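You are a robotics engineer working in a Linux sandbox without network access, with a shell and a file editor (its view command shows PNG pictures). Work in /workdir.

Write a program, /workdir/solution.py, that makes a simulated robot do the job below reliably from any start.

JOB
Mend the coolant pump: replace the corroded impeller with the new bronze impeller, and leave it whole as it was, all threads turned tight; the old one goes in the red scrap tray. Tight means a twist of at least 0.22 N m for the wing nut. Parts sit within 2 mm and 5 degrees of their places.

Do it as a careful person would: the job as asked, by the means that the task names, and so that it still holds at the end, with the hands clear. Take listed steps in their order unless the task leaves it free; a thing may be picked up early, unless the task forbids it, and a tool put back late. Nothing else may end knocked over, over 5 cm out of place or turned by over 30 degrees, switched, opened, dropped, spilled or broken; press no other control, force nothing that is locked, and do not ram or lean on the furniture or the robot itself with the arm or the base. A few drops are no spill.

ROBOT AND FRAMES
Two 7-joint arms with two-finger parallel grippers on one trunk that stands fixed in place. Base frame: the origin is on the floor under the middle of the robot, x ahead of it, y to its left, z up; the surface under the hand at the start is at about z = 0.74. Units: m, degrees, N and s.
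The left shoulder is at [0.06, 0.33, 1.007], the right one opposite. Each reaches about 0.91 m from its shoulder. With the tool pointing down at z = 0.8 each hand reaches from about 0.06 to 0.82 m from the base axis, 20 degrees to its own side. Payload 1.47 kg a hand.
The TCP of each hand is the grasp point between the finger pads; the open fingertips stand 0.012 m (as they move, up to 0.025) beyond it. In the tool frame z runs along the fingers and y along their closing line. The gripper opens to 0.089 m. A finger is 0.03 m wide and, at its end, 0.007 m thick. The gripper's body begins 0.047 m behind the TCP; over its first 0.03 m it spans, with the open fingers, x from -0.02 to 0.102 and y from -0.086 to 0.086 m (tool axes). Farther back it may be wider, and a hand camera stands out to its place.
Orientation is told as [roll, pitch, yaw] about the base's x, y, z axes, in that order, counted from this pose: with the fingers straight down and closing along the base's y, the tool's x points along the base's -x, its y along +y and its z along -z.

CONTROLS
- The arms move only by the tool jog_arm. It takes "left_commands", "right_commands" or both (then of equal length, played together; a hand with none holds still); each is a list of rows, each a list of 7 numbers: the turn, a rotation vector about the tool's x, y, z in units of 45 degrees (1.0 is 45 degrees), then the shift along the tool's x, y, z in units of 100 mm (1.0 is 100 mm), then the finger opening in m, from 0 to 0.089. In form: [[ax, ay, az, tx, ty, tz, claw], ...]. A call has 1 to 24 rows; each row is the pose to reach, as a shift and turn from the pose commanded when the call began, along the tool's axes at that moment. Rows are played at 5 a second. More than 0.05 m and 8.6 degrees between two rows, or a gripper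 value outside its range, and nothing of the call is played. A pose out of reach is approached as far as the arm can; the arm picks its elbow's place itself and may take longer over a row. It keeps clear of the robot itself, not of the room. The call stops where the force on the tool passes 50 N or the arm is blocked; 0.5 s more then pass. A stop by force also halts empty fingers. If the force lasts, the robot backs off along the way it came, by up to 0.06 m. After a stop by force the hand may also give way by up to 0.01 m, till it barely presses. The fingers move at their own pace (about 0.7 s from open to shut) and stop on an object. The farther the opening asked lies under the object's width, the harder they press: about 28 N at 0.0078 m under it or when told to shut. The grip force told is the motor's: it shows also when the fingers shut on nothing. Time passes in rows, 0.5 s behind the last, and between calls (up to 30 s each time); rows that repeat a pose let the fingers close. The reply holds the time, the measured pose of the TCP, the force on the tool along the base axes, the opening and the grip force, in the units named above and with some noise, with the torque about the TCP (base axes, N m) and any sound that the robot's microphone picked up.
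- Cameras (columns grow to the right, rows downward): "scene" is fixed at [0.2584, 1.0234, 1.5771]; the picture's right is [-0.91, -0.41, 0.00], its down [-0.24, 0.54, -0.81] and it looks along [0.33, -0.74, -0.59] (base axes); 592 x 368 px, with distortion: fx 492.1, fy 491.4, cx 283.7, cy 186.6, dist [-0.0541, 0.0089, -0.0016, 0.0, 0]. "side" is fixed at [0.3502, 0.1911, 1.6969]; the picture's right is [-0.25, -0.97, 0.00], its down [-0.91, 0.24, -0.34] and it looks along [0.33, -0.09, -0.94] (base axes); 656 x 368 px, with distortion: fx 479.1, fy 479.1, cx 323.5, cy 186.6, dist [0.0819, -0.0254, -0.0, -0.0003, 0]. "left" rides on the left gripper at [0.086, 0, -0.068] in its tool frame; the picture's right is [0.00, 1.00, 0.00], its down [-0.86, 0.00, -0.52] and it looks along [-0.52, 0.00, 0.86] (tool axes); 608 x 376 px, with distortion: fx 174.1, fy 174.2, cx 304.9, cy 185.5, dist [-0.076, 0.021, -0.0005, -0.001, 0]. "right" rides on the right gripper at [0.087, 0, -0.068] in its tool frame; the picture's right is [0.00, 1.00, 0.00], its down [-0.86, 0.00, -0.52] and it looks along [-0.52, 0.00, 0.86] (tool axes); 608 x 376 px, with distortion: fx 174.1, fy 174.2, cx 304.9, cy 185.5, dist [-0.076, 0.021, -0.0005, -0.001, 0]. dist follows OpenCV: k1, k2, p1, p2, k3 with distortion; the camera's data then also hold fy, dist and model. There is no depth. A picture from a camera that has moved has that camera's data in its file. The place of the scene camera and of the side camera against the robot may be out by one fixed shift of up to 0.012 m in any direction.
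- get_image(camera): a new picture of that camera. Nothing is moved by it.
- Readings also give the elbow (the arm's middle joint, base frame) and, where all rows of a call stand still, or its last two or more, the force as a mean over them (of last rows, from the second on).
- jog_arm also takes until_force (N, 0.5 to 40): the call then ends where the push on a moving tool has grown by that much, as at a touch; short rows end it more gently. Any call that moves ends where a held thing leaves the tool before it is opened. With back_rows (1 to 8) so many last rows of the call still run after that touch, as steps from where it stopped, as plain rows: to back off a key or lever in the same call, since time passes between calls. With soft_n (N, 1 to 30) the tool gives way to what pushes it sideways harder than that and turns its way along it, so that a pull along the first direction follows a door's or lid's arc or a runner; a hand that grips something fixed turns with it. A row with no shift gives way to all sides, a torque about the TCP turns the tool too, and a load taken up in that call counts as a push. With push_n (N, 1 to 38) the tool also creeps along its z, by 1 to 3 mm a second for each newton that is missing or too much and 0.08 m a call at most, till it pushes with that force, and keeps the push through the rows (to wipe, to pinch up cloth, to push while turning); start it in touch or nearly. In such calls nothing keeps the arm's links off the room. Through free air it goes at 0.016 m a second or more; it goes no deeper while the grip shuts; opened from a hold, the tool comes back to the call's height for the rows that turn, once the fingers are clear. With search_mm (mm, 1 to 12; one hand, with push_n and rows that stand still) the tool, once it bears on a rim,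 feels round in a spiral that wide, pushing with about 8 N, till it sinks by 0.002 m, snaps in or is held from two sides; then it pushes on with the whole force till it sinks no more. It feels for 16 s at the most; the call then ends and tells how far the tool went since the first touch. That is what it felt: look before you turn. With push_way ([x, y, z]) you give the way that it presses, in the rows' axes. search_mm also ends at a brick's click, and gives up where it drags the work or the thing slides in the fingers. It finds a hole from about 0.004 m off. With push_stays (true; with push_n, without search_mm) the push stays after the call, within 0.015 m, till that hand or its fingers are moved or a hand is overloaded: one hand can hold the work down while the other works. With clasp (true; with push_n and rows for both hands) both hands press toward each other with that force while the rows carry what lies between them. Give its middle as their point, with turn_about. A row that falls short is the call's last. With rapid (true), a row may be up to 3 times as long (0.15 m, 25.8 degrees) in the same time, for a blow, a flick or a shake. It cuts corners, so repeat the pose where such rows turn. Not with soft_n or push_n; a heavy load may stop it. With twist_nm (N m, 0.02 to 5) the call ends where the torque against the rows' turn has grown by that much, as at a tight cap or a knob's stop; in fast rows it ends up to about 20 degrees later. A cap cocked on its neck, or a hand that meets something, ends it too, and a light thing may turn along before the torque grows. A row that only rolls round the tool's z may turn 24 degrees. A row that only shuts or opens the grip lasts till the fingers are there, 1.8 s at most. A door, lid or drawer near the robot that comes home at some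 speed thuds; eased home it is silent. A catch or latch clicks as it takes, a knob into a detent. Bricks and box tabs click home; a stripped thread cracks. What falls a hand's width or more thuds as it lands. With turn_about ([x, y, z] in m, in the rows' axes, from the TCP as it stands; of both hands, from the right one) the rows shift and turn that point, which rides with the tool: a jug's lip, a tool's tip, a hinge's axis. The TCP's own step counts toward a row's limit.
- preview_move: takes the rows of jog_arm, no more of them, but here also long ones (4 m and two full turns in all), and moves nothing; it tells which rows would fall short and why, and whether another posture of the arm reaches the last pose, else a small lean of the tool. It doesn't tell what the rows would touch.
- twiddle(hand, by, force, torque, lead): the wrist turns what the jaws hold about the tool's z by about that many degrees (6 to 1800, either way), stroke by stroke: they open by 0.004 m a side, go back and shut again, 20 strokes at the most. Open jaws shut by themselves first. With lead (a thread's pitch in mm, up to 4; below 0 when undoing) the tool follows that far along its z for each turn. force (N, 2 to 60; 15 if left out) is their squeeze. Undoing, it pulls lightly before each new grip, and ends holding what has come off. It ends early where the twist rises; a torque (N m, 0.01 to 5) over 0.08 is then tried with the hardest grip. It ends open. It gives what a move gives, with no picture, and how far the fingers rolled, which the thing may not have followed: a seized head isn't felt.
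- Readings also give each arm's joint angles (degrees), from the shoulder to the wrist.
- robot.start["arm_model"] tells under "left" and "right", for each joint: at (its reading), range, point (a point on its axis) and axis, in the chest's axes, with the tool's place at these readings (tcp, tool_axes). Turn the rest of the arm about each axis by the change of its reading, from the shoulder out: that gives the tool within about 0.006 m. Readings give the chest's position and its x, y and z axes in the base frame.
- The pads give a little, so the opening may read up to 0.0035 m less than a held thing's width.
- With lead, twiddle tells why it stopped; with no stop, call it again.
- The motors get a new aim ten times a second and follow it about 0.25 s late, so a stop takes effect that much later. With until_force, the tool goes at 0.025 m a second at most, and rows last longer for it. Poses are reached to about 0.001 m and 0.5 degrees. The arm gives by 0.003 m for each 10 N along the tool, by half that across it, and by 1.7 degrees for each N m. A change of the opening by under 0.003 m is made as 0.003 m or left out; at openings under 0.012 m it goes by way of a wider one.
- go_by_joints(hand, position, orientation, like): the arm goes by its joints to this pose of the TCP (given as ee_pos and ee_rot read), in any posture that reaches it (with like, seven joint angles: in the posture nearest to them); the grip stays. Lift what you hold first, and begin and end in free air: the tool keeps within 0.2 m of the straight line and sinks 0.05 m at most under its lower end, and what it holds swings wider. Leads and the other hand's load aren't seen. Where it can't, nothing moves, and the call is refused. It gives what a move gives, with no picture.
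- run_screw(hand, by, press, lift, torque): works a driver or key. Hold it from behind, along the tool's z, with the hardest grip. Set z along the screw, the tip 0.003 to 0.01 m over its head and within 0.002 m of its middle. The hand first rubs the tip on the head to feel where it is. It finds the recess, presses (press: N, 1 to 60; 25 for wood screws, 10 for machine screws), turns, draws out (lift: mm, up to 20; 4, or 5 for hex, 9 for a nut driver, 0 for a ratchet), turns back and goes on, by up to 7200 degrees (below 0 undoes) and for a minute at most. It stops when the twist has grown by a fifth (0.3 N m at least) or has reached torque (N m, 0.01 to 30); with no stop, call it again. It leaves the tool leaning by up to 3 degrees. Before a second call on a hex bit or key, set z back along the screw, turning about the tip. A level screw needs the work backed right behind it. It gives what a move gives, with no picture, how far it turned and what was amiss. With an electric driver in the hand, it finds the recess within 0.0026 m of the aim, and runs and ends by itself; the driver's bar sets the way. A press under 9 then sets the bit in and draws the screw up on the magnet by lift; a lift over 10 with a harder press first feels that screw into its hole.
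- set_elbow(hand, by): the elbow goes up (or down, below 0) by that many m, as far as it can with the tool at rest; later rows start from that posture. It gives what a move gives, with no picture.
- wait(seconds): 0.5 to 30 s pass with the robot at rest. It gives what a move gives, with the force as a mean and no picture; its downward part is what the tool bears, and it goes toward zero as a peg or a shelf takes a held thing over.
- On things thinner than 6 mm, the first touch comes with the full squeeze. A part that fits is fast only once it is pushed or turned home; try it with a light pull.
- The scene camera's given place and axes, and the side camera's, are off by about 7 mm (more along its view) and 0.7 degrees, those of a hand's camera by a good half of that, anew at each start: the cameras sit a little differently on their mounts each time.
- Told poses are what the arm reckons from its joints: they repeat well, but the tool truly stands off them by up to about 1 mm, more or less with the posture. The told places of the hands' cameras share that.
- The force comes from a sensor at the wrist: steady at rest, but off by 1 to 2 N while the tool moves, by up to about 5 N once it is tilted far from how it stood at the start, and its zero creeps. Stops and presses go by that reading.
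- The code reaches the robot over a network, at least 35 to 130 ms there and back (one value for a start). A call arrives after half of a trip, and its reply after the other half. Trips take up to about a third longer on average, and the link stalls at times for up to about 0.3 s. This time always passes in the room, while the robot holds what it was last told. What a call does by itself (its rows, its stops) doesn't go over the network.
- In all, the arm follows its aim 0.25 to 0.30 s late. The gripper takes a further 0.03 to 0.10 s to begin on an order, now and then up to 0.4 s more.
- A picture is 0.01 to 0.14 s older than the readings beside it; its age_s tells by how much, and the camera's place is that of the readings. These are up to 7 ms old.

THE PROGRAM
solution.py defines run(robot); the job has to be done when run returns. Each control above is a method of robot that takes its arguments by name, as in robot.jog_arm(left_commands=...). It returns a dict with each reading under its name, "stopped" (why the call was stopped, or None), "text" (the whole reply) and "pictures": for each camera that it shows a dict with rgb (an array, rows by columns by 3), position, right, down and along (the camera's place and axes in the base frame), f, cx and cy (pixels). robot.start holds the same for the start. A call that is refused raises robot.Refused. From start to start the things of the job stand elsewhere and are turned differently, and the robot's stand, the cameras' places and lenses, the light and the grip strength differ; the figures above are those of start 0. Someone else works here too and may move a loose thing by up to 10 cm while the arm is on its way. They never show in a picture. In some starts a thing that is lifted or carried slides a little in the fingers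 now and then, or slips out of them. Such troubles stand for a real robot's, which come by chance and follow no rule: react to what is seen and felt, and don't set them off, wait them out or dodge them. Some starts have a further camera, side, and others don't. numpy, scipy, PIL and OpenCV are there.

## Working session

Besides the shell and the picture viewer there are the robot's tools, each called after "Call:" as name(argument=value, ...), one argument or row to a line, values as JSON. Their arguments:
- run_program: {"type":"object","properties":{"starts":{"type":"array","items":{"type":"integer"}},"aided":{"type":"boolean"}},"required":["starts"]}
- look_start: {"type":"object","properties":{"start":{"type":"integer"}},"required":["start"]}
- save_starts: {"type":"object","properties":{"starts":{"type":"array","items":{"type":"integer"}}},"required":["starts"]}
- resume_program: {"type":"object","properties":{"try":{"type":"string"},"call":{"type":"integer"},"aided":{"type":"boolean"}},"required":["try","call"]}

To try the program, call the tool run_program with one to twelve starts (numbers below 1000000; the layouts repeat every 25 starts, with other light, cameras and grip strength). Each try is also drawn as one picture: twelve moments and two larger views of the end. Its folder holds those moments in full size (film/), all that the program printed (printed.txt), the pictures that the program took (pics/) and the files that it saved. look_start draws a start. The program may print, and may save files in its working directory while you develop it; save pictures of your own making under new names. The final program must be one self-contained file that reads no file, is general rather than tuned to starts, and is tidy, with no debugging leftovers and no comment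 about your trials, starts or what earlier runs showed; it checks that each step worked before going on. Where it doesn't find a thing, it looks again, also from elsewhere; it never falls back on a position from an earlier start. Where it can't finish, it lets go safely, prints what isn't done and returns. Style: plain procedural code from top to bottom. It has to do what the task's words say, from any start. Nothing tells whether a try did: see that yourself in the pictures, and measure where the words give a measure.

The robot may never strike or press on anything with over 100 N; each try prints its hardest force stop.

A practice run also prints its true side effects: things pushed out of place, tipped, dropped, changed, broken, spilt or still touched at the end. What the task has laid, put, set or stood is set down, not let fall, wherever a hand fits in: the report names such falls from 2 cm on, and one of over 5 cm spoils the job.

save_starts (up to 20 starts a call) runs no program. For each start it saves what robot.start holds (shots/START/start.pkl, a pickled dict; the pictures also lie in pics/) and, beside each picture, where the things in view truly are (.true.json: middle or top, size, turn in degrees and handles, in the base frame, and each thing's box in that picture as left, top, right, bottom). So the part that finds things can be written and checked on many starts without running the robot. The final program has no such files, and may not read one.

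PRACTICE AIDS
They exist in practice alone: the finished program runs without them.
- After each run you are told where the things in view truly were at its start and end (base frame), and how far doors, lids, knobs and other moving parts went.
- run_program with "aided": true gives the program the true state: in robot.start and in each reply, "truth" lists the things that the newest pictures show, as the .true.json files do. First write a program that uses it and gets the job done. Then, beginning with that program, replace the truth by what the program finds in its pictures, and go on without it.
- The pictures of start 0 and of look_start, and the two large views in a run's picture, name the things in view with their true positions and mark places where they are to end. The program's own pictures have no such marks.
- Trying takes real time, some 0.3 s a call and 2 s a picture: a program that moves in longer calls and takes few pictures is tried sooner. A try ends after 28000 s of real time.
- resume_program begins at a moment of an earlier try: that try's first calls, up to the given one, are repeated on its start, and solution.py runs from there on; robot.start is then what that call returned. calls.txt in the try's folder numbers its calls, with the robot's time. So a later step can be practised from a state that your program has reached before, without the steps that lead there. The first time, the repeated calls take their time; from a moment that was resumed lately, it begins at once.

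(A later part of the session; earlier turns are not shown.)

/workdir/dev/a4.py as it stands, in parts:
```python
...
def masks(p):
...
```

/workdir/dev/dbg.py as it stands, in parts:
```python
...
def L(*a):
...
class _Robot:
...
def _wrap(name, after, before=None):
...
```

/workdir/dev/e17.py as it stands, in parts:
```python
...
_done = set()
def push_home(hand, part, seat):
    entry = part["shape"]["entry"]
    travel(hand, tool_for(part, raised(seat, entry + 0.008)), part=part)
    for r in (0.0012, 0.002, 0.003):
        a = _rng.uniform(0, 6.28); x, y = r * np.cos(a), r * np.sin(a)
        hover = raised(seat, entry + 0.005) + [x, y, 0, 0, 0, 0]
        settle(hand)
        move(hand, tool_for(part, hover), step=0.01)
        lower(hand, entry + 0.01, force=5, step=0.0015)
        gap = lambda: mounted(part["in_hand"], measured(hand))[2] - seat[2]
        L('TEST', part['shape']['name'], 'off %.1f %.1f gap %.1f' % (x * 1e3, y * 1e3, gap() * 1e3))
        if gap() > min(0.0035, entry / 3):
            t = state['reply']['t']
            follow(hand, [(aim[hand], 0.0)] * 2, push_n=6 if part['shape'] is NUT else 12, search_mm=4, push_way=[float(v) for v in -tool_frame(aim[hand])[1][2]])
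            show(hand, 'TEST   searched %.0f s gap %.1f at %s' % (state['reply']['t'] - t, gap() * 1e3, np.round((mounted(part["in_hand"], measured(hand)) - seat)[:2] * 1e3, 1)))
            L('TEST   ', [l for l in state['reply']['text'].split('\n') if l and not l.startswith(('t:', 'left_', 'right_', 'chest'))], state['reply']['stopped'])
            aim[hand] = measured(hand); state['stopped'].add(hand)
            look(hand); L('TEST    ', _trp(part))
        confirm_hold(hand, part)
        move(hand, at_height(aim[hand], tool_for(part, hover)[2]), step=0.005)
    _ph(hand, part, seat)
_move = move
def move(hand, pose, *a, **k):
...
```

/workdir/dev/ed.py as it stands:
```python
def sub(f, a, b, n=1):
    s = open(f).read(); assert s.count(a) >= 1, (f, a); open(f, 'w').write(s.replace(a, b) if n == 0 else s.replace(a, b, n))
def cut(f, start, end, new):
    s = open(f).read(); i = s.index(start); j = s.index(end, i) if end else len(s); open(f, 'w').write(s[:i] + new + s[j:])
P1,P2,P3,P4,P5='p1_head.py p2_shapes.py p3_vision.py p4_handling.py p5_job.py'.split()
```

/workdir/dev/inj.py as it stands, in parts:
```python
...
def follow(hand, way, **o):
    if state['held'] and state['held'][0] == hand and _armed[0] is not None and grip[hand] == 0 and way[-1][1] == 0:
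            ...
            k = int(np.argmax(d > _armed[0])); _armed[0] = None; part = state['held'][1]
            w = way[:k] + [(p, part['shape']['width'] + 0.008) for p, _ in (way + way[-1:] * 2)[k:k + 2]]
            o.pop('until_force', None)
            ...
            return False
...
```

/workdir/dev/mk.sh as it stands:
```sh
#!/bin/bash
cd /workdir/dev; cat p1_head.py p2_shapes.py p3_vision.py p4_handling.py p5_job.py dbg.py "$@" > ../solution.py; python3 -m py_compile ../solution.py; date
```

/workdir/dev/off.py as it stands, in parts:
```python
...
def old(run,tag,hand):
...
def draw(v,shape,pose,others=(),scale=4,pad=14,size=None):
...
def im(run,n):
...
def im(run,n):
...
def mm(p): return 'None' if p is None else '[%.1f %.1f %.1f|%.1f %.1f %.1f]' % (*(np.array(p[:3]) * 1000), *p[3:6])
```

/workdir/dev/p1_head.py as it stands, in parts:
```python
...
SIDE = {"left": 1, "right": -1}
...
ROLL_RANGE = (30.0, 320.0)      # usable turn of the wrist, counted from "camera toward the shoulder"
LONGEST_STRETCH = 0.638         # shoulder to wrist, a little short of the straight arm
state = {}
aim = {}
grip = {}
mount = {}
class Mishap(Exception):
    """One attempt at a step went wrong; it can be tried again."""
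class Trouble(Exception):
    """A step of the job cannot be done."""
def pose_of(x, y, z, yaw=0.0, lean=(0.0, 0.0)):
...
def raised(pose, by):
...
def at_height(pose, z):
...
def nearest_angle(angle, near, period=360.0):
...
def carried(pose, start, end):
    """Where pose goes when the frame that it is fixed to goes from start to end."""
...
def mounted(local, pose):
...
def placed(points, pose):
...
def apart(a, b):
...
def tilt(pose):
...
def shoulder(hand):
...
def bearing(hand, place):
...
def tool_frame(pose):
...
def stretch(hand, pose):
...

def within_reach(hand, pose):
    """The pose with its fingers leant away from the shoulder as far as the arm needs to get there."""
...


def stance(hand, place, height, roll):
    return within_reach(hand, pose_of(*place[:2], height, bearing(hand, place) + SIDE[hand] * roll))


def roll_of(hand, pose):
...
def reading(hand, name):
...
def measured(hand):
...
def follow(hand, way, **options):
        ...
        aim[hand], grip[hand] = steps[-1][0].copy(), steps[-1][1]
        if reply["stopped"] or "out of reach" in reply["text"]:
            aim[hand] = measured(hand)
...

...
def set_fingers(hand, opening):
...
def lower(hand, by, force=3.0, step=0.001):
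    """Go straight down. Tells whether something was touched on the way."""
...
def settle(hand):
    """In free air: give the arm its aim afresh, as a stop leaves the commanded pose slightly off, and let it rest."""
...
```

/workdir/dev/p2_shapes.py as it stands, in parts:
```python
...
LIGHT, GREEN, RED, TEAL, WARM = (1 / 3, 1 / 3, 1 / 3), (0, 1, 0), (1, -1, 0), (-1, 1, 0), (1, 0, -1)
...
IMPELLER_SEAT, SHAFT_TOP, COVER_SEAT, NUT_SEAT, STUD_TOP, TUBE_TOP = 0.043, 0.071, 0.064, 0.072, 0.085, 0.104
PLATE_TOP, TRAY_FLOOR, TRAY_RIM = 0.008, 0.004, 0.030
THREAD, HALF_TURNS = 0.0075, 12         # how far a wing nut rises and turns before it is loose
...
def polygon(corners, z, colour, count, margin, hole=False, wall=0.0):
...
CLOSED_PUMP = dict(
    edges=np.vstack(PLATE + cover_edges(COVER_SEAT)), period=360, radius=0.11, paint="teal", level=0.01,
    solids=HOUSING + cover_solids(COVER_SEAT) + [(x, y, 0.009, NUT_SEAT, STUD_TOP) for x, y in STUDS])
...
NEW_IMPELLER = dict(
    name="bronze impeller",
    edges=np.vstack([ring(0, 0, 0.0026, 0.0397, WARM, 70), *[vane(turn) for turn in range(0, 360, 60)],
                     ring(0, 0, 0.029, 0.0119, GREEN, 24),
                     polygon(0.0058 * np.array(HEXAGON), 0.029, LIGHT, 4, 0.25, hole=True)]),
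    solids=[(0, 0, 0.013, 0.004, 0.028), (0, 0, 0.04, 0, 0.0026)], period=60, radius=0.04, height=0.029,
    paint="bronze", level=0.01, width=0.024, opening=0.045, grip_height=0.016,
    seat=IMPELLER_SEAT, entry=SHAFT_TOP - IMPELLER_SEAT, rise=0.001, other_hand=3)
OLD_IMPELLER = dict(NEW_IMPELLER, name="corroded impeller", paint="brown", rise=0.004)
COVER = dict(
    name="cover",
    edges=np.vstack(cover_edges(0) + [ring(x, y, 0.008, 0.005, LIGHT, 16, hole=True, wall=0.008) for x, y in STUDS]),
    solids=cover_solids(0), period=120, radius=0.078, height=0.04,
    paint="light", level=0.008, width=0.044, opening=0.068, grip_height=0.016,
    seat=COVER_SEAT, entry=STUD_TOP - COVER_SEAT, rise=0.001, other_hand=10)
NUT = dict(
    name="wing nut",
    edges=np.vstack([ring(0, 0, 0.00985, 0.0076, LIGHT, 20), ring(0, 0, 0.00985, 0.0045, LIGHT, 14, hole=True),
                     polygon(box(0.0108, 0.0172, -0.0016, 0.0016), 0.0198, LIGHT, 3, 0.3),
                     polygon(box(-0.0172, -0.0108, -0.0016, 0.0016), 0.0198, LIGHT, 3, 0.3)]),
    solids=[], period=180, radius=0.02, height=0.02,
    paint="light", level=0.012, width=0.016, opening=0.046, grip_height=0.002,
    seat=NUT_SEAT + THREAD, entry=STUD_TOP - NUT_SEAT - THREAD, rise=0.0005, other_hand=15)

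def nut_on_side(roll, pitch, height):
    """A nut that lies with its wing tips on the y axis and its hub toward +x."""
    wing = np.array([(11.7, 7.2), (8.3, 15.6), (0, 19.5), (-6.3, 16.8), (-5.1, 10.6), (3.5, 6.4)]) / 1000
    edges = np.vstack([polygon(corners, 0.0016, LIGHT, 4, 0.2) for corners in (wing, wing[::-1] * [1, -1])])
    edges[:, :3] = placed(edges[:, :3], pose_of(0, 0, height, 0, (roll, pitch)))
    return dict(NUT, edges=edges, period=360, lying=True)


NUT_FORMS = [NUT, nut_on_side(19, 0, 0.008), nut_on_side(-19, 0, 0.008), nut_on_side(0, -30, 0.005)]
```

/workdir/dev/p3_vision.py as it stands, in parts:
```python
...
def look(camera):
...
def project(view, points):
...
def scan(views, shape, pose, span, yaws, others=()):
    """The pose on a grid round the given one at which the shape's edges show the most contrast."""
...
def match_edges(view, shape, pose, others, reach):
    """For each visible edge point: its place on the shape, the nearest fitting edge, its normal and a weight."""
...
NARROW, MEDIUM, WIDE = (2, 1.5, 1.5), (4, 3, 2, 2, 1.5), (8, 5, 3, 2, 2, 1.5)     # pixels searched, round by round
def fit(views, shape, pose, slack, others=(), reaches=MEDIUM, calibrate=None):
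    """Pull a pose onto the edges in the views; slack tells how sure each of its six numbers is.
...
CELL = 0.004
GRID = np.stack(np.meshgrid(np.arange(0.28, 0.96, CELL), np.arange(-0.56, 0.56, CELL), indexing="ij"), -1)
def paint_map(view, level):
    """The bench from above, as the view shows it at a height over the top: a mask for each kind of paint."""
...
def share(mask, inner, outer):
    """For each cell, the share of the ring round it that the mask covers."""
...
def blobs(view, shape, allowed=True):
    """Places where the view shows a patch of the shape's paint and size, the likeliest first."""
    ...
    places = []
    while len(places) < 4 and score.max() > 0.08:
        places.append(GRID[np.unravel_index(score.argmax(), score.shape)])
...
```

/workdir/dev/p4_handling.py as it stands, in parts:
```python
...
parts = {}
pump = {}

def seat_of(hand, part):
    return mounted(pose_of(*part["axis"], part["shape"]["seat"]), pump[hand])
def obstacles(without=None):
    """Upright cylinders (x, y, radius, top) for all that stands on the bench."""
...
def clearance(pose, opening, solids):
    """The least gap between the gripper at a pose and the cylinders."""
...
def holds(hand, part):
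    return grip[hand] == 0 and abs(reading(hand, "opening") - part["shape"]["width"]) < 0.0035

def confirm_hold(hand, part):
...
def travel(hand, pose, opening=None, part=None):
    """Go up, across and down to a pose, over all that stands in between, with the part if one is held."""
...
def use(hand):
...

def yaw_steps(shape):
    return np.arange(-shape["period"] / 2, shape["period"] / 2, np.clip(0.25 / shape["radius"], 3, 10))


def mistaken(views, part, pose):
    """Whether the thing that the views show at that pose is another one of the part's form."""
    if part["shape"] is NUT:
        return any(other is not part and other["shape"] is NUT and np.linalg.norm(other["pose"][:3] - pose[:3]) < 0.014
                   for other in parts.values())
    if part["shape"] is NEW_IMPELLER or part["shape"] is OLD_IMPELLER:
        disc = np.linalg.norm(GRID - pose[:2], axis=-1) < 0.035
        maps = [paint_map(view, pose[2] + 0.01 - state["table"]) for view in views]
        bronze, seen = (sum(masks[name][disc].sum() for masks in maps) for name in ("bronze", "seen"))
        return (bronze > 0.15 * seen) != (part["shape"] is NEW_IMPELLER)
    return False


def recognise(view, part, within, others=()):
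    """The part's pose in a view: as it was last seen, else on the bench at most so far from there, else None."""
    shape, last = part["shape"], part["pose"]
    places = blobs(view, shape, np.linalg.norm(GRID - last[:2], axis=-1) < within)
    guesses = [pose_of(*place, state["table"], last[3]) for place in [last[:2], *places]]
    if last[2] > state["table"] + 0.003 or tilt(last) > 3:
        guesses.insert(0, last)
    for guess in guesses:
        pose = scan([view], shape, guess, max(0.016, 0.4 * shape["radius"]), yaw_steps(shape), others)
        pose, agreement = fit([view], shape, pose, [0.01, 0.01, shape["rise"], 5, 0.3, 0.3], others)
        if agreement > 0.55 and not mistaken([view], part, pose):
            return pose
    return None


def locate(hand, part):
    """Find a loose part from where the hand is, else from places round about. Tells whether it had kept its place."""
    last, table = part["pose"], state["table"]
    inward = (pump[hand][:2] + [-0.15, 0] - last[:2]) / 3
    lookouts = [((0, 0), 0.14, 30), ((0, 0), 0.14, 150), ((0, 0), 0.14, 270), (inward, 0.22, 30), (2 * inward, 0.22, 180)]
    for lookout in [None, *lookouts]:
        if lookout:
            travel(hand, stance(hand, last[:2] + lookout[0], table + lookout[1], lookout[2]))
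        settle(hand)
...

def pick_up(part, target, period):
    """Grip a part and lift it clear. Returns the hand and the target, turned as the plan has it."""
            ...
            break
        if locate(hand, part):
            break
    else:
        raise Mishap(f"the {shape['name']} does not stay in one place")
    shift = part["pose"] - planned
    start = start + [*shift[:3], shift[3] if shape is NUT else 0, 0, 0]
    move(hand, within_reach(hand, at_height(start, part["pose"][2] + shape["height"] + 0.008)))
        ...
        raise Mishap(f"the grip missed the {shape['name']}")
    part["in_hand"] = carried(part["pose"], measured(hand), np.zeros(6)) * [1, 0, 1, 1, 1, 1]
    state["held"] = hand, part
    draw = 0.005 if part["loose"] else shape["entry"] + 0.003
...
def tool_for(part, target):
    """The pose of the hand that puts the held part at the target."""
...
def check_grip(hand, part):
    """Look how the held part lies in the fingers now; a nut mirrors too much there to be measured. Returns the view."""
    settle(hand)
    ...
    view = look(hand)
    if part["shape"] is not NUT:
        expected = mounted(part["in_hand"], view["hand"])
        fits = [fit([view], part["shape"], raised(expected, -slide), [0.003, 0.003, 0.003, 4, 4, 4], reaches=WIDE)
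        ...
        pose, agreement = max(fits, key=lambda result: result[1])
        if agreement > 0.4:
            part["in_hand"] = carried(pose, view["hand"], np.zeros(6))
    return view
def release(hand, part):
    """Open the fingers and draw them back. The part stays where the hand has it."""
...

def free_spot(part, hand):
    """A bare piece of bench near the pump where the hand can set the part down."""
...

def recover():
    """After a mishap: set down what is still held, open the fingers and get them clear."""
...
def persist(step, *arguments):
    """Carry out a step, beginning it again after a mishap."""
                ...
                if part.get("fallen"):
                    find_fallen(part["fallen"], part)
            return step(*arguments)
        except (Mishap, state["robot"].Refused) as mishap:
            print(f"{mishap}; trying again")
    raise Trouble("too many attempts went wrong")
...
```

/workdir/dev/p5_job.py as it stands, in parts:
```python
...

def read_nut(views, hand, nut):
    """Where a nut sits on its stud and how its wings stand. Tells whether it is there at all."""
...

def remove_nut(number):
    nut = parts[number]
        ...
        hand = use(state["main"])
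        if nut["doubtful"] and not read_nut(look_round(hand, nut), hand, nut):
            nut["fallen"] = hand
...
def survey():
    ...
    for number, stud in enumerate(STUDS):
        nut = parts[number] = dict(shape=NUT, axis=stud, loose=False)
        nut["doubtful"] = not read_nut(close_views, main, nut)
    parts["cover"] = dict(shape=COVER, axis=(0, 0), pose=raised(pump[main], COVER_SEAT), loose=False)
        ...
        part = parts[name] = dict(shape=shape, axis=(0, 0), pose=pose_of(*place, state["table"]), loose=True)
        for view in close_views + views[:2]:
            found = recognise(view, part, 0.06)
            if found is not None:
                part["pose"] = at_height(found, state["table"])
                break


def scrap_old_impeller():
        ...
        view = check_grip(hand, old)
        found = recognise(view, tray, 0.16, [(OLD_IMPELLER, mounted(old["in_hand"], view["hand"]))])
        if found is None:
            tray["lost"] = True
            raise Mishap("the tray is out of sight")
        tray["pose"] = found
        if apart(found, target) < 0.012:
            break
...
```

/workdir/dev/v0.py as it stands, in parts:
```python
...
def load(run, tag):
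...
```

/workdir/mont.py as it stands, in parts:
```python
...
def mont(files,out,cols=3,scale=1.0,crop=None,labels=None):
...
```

```bash
cd /workdir/dev; cat > a6.py <<'E'
from off import *
rows=pickle.load(open('/tmp/rows.pkl','rb'))
R=[r for r in rows if r[0]=='tilt120'][:6]+[r for r in rows if r[0]=='tilt90' and r[3]<0.2][::2][:12]
ims=[]
for r in R:
    v=im(r[4],r[5]); oth=[(CLOSED_PUMP,pump[v['camera']])]; res=[]
    for sh in NUT_FORMS[1:]:
        p=scan([v],sh,pose_of(*r[8],state['table']),0.016,yaw_steps(sh),oth); p,q=fit([v],sh,p,[0.01,0.01,0.0005,5,0.3,0.3],oth); res.append((q,p,sh))
    q,p,sh=max(res,key=lambda x:x[0]); print(r[0],r[4],r[5],[round(x[0],2) for x in res],mm(p),r[7]['centre'],r[7]['yaw'])
    ims.append(draw(v,sh,p,oth,size=250))
mont(ims,'/workdir/v/a.png',6)
E
python3 a6.py
```

```text
tilt120 022_start12 46 [np.float64(0.46), np.float64(0.46), np.float64(0.56)] [473.1 161.1 739.9|-64.2 0.0 -0.0] [0.474, 0.159, 0.747] 26.0
tilt120 022_start16 43 [np.float64(0.46), np.float64(0.65), np.float64(0.88)] [429.9 1.5 739.9|-119.7 0.0 -0.0] [0.428, -0.001, 0.747] -28.0
tilt120 022_start3 28 [np.float64(0.46), np.float64(0.38), np.float64(0.42)] [402.8 -74.0 739.6|120.1 -0.0 -0.0] [0.4, -0.071, 0.747] -152.0
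tilt120 022_start3 29 [np.float64(0.44), np.float64(0.42), np.float64(0.44)] [402.6 -73.9 739.7|120.2 0.0 -0.0] [0.4, -0.071, 0.747] -152.0
tilt120 022_start3 33 [np.float64(0.5), np.float64(0.4), np.float64(0.4)] [403.2 -74.6 739.6|123.0 0.0 -0.0] [0.4, -0.071, 0.747] -152.0
tilt120 022_start3 34 [np.float64(0.42), np.float64(0.42), np.float64(0.44)] [402.4 -73.3 739.4|117.9 0.0 -0.0] [0.4, -0.071, 0.747] -152.0
tilt90 022_start14 33 [np.float64(0.69), np.float64(0.34), np.float64(0.56)] [552.9 9.9 740.4|-162.7 0.1 0.0] [0.548, 0.01, 0.748] 110.0
tilt90 022_start14 35 [np.float64(0.33), np.float64(0.71), np.float64(0.38)] [511.6 -28.7 740.5|-58.7 0.1 -0.1] [0.513, -0.031, 0.748] -147.0
tilt90 022_start14 37 [np.float64(0.4), np.float64(0.73), np.float64(0.5)] [512.1 -28.3 740.2|-57.8 0.0 0.0] [0.513, -0.031, 0.748] -147.0
tilt90 022_start15 25 [np.float64(0.35), np.float64(0.54), np.float64(0.6)] [522.8 77.5 740.4|-171.6 0.0 -0.0] [0.52, 0.078, 0.748] -82.0
tilt90 022_start15 38 [np.float64(0.4), np.float64(0.5), np.float64(0.58)] [523.1 77.5 740.4|-172.4 0.0 -0.0] [0.52, 0.078, 0.748] -82.0
tilt90 022_start15 47 [np.float64(0.4), np.float64(0.5), np.float64(0.6)] [522.9 77.6 740.4|-172.0 0.0 -0.0] [0.52, 0.078, 0.748] -82.0
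tilt90 022_start22 36 [np.float64(0.35), np.float64(0.5), np.float64(0.42)] [573.6 -50.5 739.8|99.1 0.1 -0.0] [0.573, -0.045, 0.748] 10.0
tilt90 022_start5 18 [np.float64(0.38), np.float64(0.6), np.float64(0.31)] [565.2 -20.0 738.9|143.2 -0.0 -0.0] [0.562, -0.017, 0.748] 56.0
tilt90 022_start5 24 [np.float64(0.5), np.float64(0.65), np.float64(0.5)] [564.1 -20.1 738.6|146.7 -0.0 0.0] [0.562, -0.017, 0.748] 56.0
tilt90 022_start5 26 [np.float64(0.33), np.float64(0.58), np.float64(0.5)] [563.4 -19.6 738.8|145.8 -0.0 -0.0] [0.562, -0.017, 0.748] 56.0
tilt90 022_start5 32 [np.float64(0.52), np.float64(0.65), np.float64(0.38)] [564.3 -19.8 738.6|146.8 -0.0 0.0] [0.562, -0.017, 0.748] 56.0
tilt90 022_start5 35 [np.float64(0.31), np.float64(0.48), np.float64(0.56)] [563.1 -18.7 738.9|155.1 0.0 0.0] [0.562, -0.017, 0.748] 56.0
```

View /workdir/v/a.png

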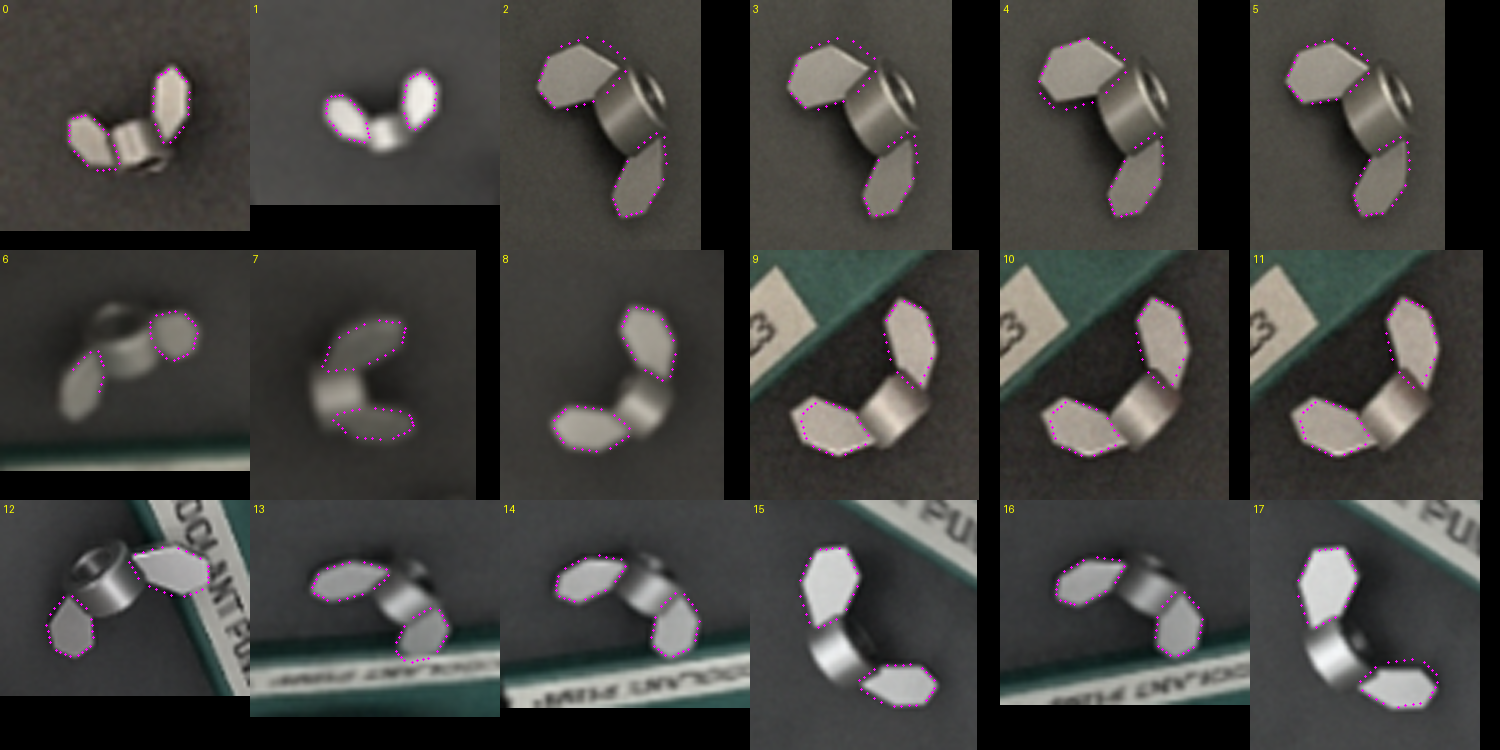

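```bash
cd /workdir/dev; cat > a7.py <<'E'
from off import *
from scipy.optimize import least_squares
rows=pickle.load(open('/tmp/rows.pkl','rb'))
R=[r for r in rows if r[0] in('tilt120','tilt90') and r[3]<0.2 and r[9]>0.55]
W=np.array([(11.7, 7.2), (8.3, 15.6), (0, 19.5), (-6.3, 16.8), (-5.1, 10.6), (3.5, 6.4)])
def shape(W,roll,pitch,h):
    wing=W/1000
    e=np.vstack([polygon(c,0.0016,LIGHT,4,0.2) for c in (wing,wing[::-1]*[1,-1])])
    e[:,:3]=placed(e[:,:3],pose_of(0,0,h/1000,0,(roll,pitch))); return dict(NUT,edges=e,period=360)
P=np.r_[W.ravel(),19,8,30,5]
def form(P,k): 
    W=P[:12].reshape(6,2); return shape(W,*[(P[12],0,P[13]),(-P[12],0,P[13]),(0,-P[14],P[15])][k])
items=[]
for r in R:
    v=im(r[4],r[5]); m=dict(mount); ks=[2] if r[0]=='tilt120' else [0,1]; res=[]
    for k in ks:
        p=scan([v],form(P,k),pose_of(*r[8],state['table']),0.016,yaw_steps(form(P,k))); p,q=fit([v],form(P,k),p,[0.01,0.01,0.0005,5,0.3,0.3]); res.append((q,k,p))
    q,k,p=max(res,key=lambda x:x[0]); items.append([v,m,k,p,q,r])
print(len(items))
for it in range(5):
    M=[]
    for v,m,k,p,q,r in items:
        mount.update(m); sh=form(P,k); pts,found,across,st=match_edges(v,sh,p,(),2.5)
        idx=[np.argmin(np.linalg.norm(sh['edges'][:,:3]-x,axis=1)) for x in pts]; M.append((idx,found,across,st))
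    def res(x):
        out=[]; F=[form(x[:16],k)['edges'][:,:3] for k in range(3)]
        for j,((v,m,k,p,q,r),(idx,found,across,st)) in enumerate(zip(items,M)):
            mount.update(m); d=x[16+3*j:19+3*j]; pp=p+[d[0]/1000,d[1]/1000,0,d[2],0,0]
            out.append(np.sum((project(v,placed(F[k][idx],pp))-found)*across,1)*np.sqrt(st))
        out.append([(x[4]-0)*10,(x[13]-8)*2,(x[14]-30)*1.0])
        return np.concatenate(out)
    s=least_squares(res,np.r_[P,np.zeros(3*len(items))],loss='cauchy',f_scale=0.5,max_nfev=8); P=s.x[:16]
    for j,i in enumerate(items):
        mount.update(i[1]); d=s.x[16+3*j:19+3*j]; i[3],i[4]=fit([i[0]],form(P,i[2]),i[3]+[d[0]/1000,d[1]/1000,0,d[2],0,0],[0.01,0.01,0.0005,5,0.3,0.3])
    print(P.round(1),np.round([i[4] for i in items],2))
E
python3 a7.py
```

```text
22
[10.9  7.8  7.  15.9 -0.4 19.2 -6.  16.8 -5.  11.1  1.7  7.7 17.5  8.  30.   5. ] [0.88 0.81 0.73 1.   0.98 0.98 0.98 0.48 1.   0.46 0.98 0.98 0.98 0.98 0.79 1.   1.   0.96 1.   0.96 0.96 0.92]
[10.7  8.2  6.7 16.1 -0.4 19.2 -6.  16.8 -5.  11.2  2.6  7.3 17.4  8.  29.9  4.8] [0.88 0.85 0.71 1.   1.   1.   1.   0.5  1.   0.46 1.   1.   0.98 0.96 0.79 0.96 1.   1.   0.96 1.   0.96 0.94]
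[10.8  8.   6.7 16.1 -0.4 19.2 -6.  16.8 -5.  11.2  2.   7.6 17.4  8.  29.9  4.8] [0.85 0.84 0.73 1.   0.98 1.   1.   0.48 1.   0.46 1.   1.   1.   1.   0.81 1.   1.   0.98 1.   0.96 0.98 0.94]
[11.1  8.1  7.  16.1  0.  19.2 -5.6 16.8 -4.6 11.2  2.7  7.4 17.4  8.  29.9  4.6] [0.88 0.85 0.73 1.   1.   1.   1.   0.48 1.   0.48 1.   1.   1.   1.   0.81 1.   1.   1.   1.   1.   0.96 0.94]
[11.2  8.1  7.  16.1  0.  19.2 -5.6 16.8 -4.6 11.2  2.5  7.5 17.3  8.  29.9  4.6] [0.85 0.85 0.73 1.   1.   1.   1.   0.48 1.   0.46 1.   1.   1.   1.   0.81 1.   1.   0.98 1.   0.98 0.98 0.94]
```

```bash
cd /workdir/dev; cat > /tmp/e.py <<'E'
exec(open('ed.py').read())
# ---- head
cut(P1,'def within_reach','def stance','''def leant(hand, pose, by):
    """The pose with its fingers leant away from the shoulder."""
    angle = np.radians(bearing(hand, pose))
    return pose + [0, 0, 0, 0, by * np.sin(angle), -by * np.cos(angle)]


def within_reach(hand, pose):
    for lean in np.arange(0, 30, 0.5):
        if stretch(hand, leant(hand, pose, lean)) <= LONGEST_STRETCH:
            break
    return leant(hand, pose, lean)


''')
# ---- shapes
cut(P2,'def nut_on_side',None,'''def nut_on_side(roll, pitch, height):
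    """A nut that lies with its wing tips along y and its hub toward +x. It is gripped near the fingers' corner."""
    wing = np.array([(11.2, 8.1), (7, 16.1), (0, 19.2), (-5.6, 16.8), (-4.6, 11.2), (2.5, 7.5)]) / 1000
    edges = np.vstack([polygon(corners, 0.0016, LIGHT, 4, 0.2) for corners in (wing, wing[::-1] * [1, -1])])
    edges[:, :3] = placed(edges[:, :3], pose_of(-0.008, 0, height, 0, (roll, pitch)))
    return dict(NUT, edges=edges, period=360, width=(0.003, 0.042), opening=0.054, grip_height=0.001, pitch=24)


NUT_FORMS = [NUT, nut_on_side(17, 0, 0.008), nut_on_side(-17, 0, 0.008), nut_on_side(0, -30, 0.0046)]
''')
sub(P2,'width=0.024,','width=(0.0205, 0.0275),'); sub(P2,'width=0.044,','width=(0.0405, 0.0475),'); sub(P2,'width=0.016,','width=(0.0125, 0.0195),')
# ---- vision
sub(P3,'while len(places) < 4 and','while len(places) < 5 and')
# ---- handling
sub(P4,'''def seat_of''','''def is_nut(part):
    return part["shape"]["name"] == NUT["name"]


def seat_of''')
sub(P4,'''    return grip[hand] == 0 and abs(reading(hand, "opening") - part["shape"]["width"]) < 0.0035''',
'''    least, most = part["shape"]["width"]
    return grip[hand] == 0 and least < reading(hand, "opening") < most''')
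cut(P4,'def yaw_steps','def pick_up','''def yaw_steps(shape):
    return np.arange(-shape["period"] / 2, shape["period"] / 2, np.clip(0.25 / shape["radius"], 3, 10))


def mistaken(views, part, pose):
    """Whether what the views show at that pose is something else that looks like the part."""
    if is_nut(part):
        local = carried(pose, pump[state["main"]], np.zeros(6))
        return all(np.abs(local[:3]) < [0.075, 0.085, 0.005]) or any(
            other is not part and is_nut(other) and np.linalg.norm(other["pose"][:3] - pose[:3]) < 0.014
            for other in parts.values())
    if part["shape"] is NEW_IMPELLER or part["shape"] is OLD_IMPELLER:
        disc = np.linalg.norm(GRID - pose[:2], axis=-1) < 0.035
        maps = [paint_map(view, pose[2] + 0.01 - state["table"]) for view in views]
        bronze, seen = (sum(masks[name][disc].sum() for masks in maps) for name in ("bronze", "seen"))
        return (bronze > 0.15 * seen) != (part["shape"] is NEW_IMPELLER)
    return False


def adopt(views, part, guesses, span, slack, others=()):
    """Give the part the form and pose that the views show best near the guesses. Tells whether they show it."""
    best, found = 0.65 if is_nut(part) else 0.5, False
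    for shape in NUT_FORMS if is_nut(part) else [part["shape"]]:
        for guess in guesses:
            pose = scan(views, shape, guess, span, yaw_steps(shape), others)
            pose, agreement = fit(views, shape, pose, slack, others, WIDE if slack[4] > 1 else MEDIUM)
            if agreement > best and not mistaken(views, part, pose):
                best, found = agreement, True
                part.update(shape=shape, pose=pose)
    return found


def recognise(views, part, within, others=()):
    """Look for a part as it was last seen, else on the bench at most so far from there."""
    shape, last = part["shape"], part["pose"]
    allowed = np.linalg.norm(GRID - last[:2], axis=-1) < within
    if is_nut(part):
        allowed &= share(paint_map(views[-1], shape["level"])["bench"], 0.026, 0.04) > 0.45
    guesses = [pose_of(*place, state["table"], last[3]) for place in [last[:2], *blobs(views[-1], shape, allowed)]]
    if last[2] > state["table"] + 0.003 or tilt(last) > 3:
        guesses.insert(0, last)
    span, slack = max(0.016, 0.4 * shape["radius"]), [0.01, 0.01, shape["rise"], 5, 0.3, 0.3]
    return any(adopt(views, part, [guess], span, slack, others) for guess in guesses)


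def locate(hand, part):
    """Find a loose part from where the hand is, else from places round about. Tells whether it had kept its place."""
    last, views = part["pose"], []
    inward = (pump[hand][:2] + [-0.15, 0] - last[:2]) / 3
    lookouts = [(0, 0.14, 30), (0, 0.14, 150), (0, 0.14, 270), (inward, 0.22, 30), (2 * inward, 0.22, 180),
                (3 * inward, 0.22, 30)]
    for lookout in [None, *lookouts]:
        if lookout:
            travel(hand, stance(hand, last[:2] + lookout[0], state["table"] + lookout[1], lookout[2]))
        settle(hand)
        views = views[-1:] * is_nut(part) + [look(hand)]
        within = 0.03 if is_nut(part) and not lookout else 0.16 if not lookout or lookout[1] < 0.2 else 1.0
        if recognise(views, part, within):
            return not lookout and apart(part["pose"], last) < 0.012 and abs(part["pose"][3] - last[3]) < 8
    raise Trouble(f"the {part['shape']['name']} is nowhere to be seen")


def look_round(hand, part):
    """Three views of where the part is thought to be, from just above all that stands there."""
    place, solids = part["pose"], obstacles()
    near = np.linalg.norm(solids[:, :2] - place[:2], axis=1) - solids[:, 2] < 0.075
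    height = max([state["table"] + 0.04, *solids[near, 3]]) + part["shape"]["height"] + 0.003
    views = []
    for roll in (60, 175, 290):
        travel(hand, stance(hand, place, height, roll), 0.08)
        settle(hand)
        views.append(look(hand))
    return views


def seen_on_seat(views, hand, part):
    """Look for a part on its shaft or studs, at any height there, and note how it stands."""
    shape, seat = NUT if is_nut(part) else part["shape"], seat_of(hand, part)
    others = [(COVER, raised(pump[hand], COVER_SEAT))] * is_nut(part)
    rises = np.arange(-THREAD * is_nut(part), shape["entry"] - 0.002, 0.00375)
    guesses = [scan(views, shape, raised(seat, rise), 0, yaw_steps(shape), others) for rise in rises]
    pose, agreement = max((fit(views, shape, guess, [0.0004, 0.0004, 0.002, 5, 1, 1], others, NARROW) for guess in guesses),
                          key=lambda result: result[1])
    seen = agreement > 0.42 and not mistaken(views, part, pose)
    if seen:
        part.update(shape=shape, pose=pose, loose=False)
    return seen


def find_fallen(hand, part):
    """Look where a part has come to rest: on its shaft or studs, on what lies below where it slipped, or farther off."""
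    last, views = part["pose"], look_round(use(hand), part)
    levels = [0, PLATE_TOP, COVER_SEAT, NUT_SEAT, STUD_TOP] if apart(last, pump[hand]) < 0.15 else [0]
    guesses = [pose_of(*last[:2], state["table"] + level, last[3]) for level in levels]
    if not (apart(last, seat_of(hand, part)) < 0.04 and seen_on_seat(views, hand, part)):
        part.update(pose=guesses[0], loose=True)
        if not adopt(views, part, guesses, 0.03, [0.005, 0.005, 0.005, 5, 8, 8]) and not recognise(views, part, 0.25):
            locate(hand, part)
    part["fallen"] = None


def plan_grip(part, target, period):
    """The hand, and its poses at the part and at the target, that lean least and keep clear of all else.

    The part may arrive turned by any multiple of period. The hand only leans about its closing line, so the
    part stays upright in it. A nut is taken askew only where there is no other way; it turns as the fingers shut.
    """
    shape, pose, solids = part["shape"], part["pose"], obstacles(part)
    best, best_cost = None, np.inf

    def tool(part_pose, yaw, pitch):
        relative = np.radians(yaw - part_pose[3])
        lean = pitch * np.sin(relative), -pitch * np.cos(relative)
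        height = shape["grip_height"] + 0.015 * abs(np.sin(np.radians(pitch)))
        return mounted(pose_of(0, 0, height, yaw - part_pose[3], lean), part_pose)

    def cost(hand, tool_pose, lift):
        roll = roll_of(hand, tool_pose)
        if not ROLL_RANGE[0] - 0.5 <= roll <= ROLL_RANGE[1] + 0.5 or stretch(hand, raised(tool_pose, lift)) > LONGEST_STRETCH:
            return np.inf
        gap = clearance(tool_pose, shape["opening"], solids)
        if gap < -0.006:
            return np.inf
        return 4000 * max(0, 0.006 - gap) + 300 * max(0, 0.015 - gap) + 0.01 * min(roll, 400 - roll)

    rolls, wanted = np.arange(ROLL_RANGE[0], ROLL_RANGE[1] + 1, 10), shape.get("pitch", 0)
    for pitch in sorted(np.arange(-26, 25, 2), key=lambda pitch: abs(pitch - wanted)):
        for hand in SIDE:
            yaws = bearing(hand, pose) + SIDE[hand] * rolls
            for yaw in [*set(nearest_angle(pose[3], yaws, shape["period"])), *yaws] if is_nut(part) else yaws:
                skew = abs(nearest_angle(pose[3], yaw, shape["period"]) - yaw) * is_nut(part)
                total = abs(pitch - wanted) + (hand != state["main"]) * shape["other_hand"] + (skew > 1) * (30 + skew / 4)
                if total >= best_cost or shape is NUT and skew > 45:
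                    continue
                start = tool(pose, yaw, pitch)
                total += cost(hand, start, 0.005 if part["loose"] else shape["entry"] + 0.003)
                turns = nearest_angle(target[3] - pose[3], bearing(hand, target) + SIDE[hand] * rolls - yaw, period)
                for turn in set(turns) if total < best_cost else ():
                    end = tool(pose_of(*target[:3], pose[3] + turn, target[4:]), yaw + turn, pitch)
                    end_cost = cost(hand, end, shape["entry"] + 0.006)
                    if total + end_cost < best_cost:
                        best, best_cost = (hand, start, end), total + end_cost
    return best


''')
sub(P4,'''        if locate(hand, part):
            break
    else:''','''        kept = locate(hand, part)
        if (part["shape"] is NUT) != (shape is NUT):
            raise Mishap("a wing nut does not lie as it seemed to")
        if kept:
            break
    else:''')
sub(P4,'shift[3] if shape is NUT else 0, 0, 0]','shift[3] * is_nut(part), 0, 0]')
sub(P4,'''    part["in_hand"] = carried(part["pose"], measured(hand), np.zeros(6)) * [1, 0, 1, 1, 1, 1]
''','''    if shape is NUT:
        part["pose"][3] = nearest_angle(start[3], part["pose"][3], 180)
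    part["in_hand"] = carried(part["pose"], measured(hand), np.zeros(6)) * [1, 0, 1, 1, 1, 1]
''')
sub(P4,'''Look how the held part lies in the fingers now; a nut mirrors too much there to be measured. Returns the view.''','''Look whether the held part has slid in the fingers; a nut mirrors too much there to tell. Returns the view.''')
sub(P4,'''    if part["shape"] is not NUT:
        expected''','''    if not is_nut(part):
        expected''')
sub(P4,'''        if agreement > 0.4:
            part["in_hand"]''','''        points = part["shape"]["edges"][:, :3]
        if agreement > 0.4 and np.abs(placed(points, pose) - placed(points, expected)).max() > 0.0024:
            part["in_hand"]''')
cut(P4,'def free_spot','def recover','''def free_spot(part, hand, tipping=False):
    """A bare piece of bench near the pump where the hand can set the part down; tipped over, it needs more room."""
    shape, centre = part["shape"], pump[hand]
    room = cv2.distanceTransform(np.pad(state["bare"], 1).astype(np.uint8), cv2.DIST_L2, 5)[1:-1, 1:-1] * CELL
    for x, y, radius, top in obstacles(part):
        tall = 0.03 if top > state["table"] + 0.05 else 0.0
        room = np.minimum(room, np.linalg.norm(GRID - [x, y], axis=-1) - radius - tall)
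    lack = np.maximum(0, max(shape["radius"], 0.07 if tipping else 0.035) + 0.025 - room)
    span = np.linalg.norm(GRID - shoulder(hand)[:2], axis=-1)
    cost = 30 * lack + np.linalg.norm(GRID - centre[:2], axis=-1) + 2 * np.maximum(0, GRID[..., 0] - centre[0] + 0.1)
    cost += 10 * (np.maximum(0, span - 0.64) + np.maximum(0, (0.52 if tipping else 0.36) - span))
    return pose_of(*GRID[np.unravel_index(cost.argmin(), cost.shape)], state["table"], part["pose"][3])


def stand_up(nut):
    """Take a lying nut by its wing tips, tip the hand over until the nut hangs upright, and set it down so."""
    hand, _ = pick_up(nut, free_spot(nut, state["main"]), 10)
    spot = free_spot(nut, hand, tipping=True)
    above = pose_of(*spot[:2], state["table"] + 0.045, bearing(hand, spot) + SIDE[hand] * 180)
    travel(hand, leant(hand, above, 62), part=nut)
    lower(hand, 0.045)
    release(hand, nut)
    nut.update(pose=spot, fallen=hand)
    find_fallen(hand, nut)
    if nut["shape"] is not NUT:
        raise Mishap("a wing nut has toppled")


''')
sub(P4,'''                    find_fallen(part["fallen"], part)
''','''                    find_fallen(part["fallen"], part)
                if is_nut(part) and part["shape"] is not NUT:
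                    stand_up(part)
''')
cut(P4,'def push_home',None,'''def push_home(hand, part, seat):
    """Carry the held part over its shaft or studs, lower it, feeling for the way on if it stops short, and let go."""
    def home():
        confirm_hold(hand, part)
        pose = mounted(part["in_hand"], measured(hand))
        return pose[2] < seat[2] + min(0.0035, entry / 3) and apart(pose, seat) < 0.006

    entry = part["shape"]["entry"]
    travel(hand, tool_for(part, raised(seat, entry + 0.008)), part=part)
    for _ in range(2):
        check_grip(hand, part)
        move(hand, tool_for(part, raised(seat, entry + 0.005)), step=0.01)
        touched = lower(hand, entry + 0.01, force=5, step=0.0015)
        if touched and not home():
            down = tool_frame(aim[hand])[1].T @ [0, 0, -1]
            move(hand, aim[hand], hold=1, push_n=6 if is_nut(part) else 12, search_mm=5, push_way=down.tolist())
        if touched and home():
            release(hand, part)
            return
        move(hand, at_height(aim[hand], tool_for(part, raised(seat, entry + 0.008))[2]), step=0.005)
    raise Mishap(f"the {part['shape']['name']} does not go home")
''')
sub(P1,'''        if reply["stopped"] or "out of reach" in reply["text"]:''','''        if reply["stopped"] or "push_n" in options or "out of reach" in reply["text"]:''')
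# ---- job
cut(P5,'def read_nut','def remove_nut','')
sub(P5,'not read_nut(look_round(hand, nut), hand, nut):','not seen_on_seat(look_round(hand, nut), hand, nut):')
sub(P5,'        read_nut(look_round(hand, nut), hand, nut)','        seen_on_seat(look_round(hand, nut), hand, nut)')
sub(P5,'''        nut = parts[number] = dict(shape=NUT, axis=stud, loose=False)
        nut["doubtful"] = not read_nut(close_views, main, nut)''','''        nut = parts[number] = dict(shape=NUT, axis=stud, pose=mounted(pose_of(*stud, NUT_SEAT), pump[main]), loose=False)
        nut["doubtful"] = not seen_on_seat(close_views, main, nut)''')
sub(P5,'''        for view in close_views + views[:2]:
            found = recognise(view, part, 0.06)
            if found is not None:
                part["pose"] = at_height(found, state["table"])
                break
''','''        if any(recognise([view], part, 0.06) for view in close_views + views[:2]):
            part["pose"][2] = state["table"]
''')
sub(P5,'''        found = recognise(view, tray, 0.16, [(OLD_IMPELLER, mounted(old["in_hand"], view["hand"]))])
        if found is None:
            tray["lost"] = True
            raise Mishap("the tray is out of sight")
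        tray["pose"] = found
        if apart(found, target) < 0.012:''','''        if not recognise([view], tray, 0.16, [(OLD_IMPELLER, mounted(old["in_hand"], view["hand"]))]):
            tray["lost"] = True
            raise Mishap("the tray is out of sight")
        if apart(tray["pose"], target) < 0.012:''')
sub('inj.py',"part['shape']['width'] + 0.008","reading(hand, 'opening') + 0.008")
E
python3 /tmp/e.py; cat > e18.py <<'E'
_rng = np.random.default_rng(int(_time.time() * 1000) % 100000)
def nuts_true(): return [(t['centre'], t['yaw'], t['tilt']) for t in state.get('truth', []) if t['name'] == 'wing nut' and t['centre'][2] < 0.8]
_wrap('stand_up', lambda *a: L('STOOD', nuts_true()), lambda nut: L('STANDING', mm(nut['pose']), [k for k, f in enumerate(NUT_FORMS) if f is nut['shape']], nuts_true()))
def topple(k):
    nut = parts[k]
    hand, spot = pick_up(nut, free_spot(nut, state['main']), 10)
    spot = spot + [_rng.uniform(-0.02, 0.05), _rng.uniform(-0.05, 0.05), 0, 0, 0, 0]
    p = pose_of(*spot[:2], state['table'] + _rng.uniform(0.04, 0.07), bearing(hand, spot) + SIDE[hand] * 180)
    p = mounted(pose_of(0, 0, 0, 0, (_rng.uniform(-20, 20), 50)), p)
    travel(hand, p, part=nut); set_fingers(hand, 0.046); state['held'] = None
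    move(hand, raised(aim[hand], 0.03))
    nut.update(pose=at_height(spot, state['table']), fallen=hand)
    L('TOPPLED')
def run(robot):
    state['truth'] = robot.start.get('truth') or []
    state.update(robot=_Robot(robot), reply=robot.start, table=0.74, held=None, stopped=set(SIDE))
    for hand in SIDE:
        aim[hand], grip[hand] = measured(hand), 0.089
    survey()
    k = 1
    try:
        persist(remove_nut, k)
        while state['reply']['t'] < 600:
            persist(topple, k)
            persist(lambda: None)
    except Trouble as e:
        L('TROUBLE', e, nuts_true()); recover()
E
./mk.sh e18.py; cat > t_survey.py <<'E'
from off import *
import os
for d in sorted(glob.glob('/workdir/runs/023_start*')):
    run=os.path.basename(d); im(run,9); P=dict(pump); V=[im(run,n) for n in range(5,9)]; im(run,9)
    hand=V[0]['camera']; state['main']=hand; out=[]
    _fit=fit; qs=[]
    def fit(*a,**k):
        r=_fit(*a,**k); qs.append(r[1]); return r
    for k in range(3):
        qs.clear(); nut=parts[k]; s=seen_on_seat(V,hand,nut); out.append('%s %.2f %s'%(s,max(qs),np.round(nut['pose'][2:]*[1000,1,1,1],1)))
    fit=_fit
    print(run,out)
E
python3 t_survey.py
```

```text
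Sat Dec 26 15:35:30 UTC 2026Traceback (most recent call last):
  File "/workdir/dev/t_survey.py", line 10, in <module>
    qs.clear(); nut=parts[k]; s=seen_on_seat(V,hand,nut); out.append('%s %.2f %s'%(s,max(qs),np.round(nut['pose'][2:]*[1000,1,1,1],1)))
                                                                                     ~~~^^^^
ValueError: max() iterable argument is empty
```

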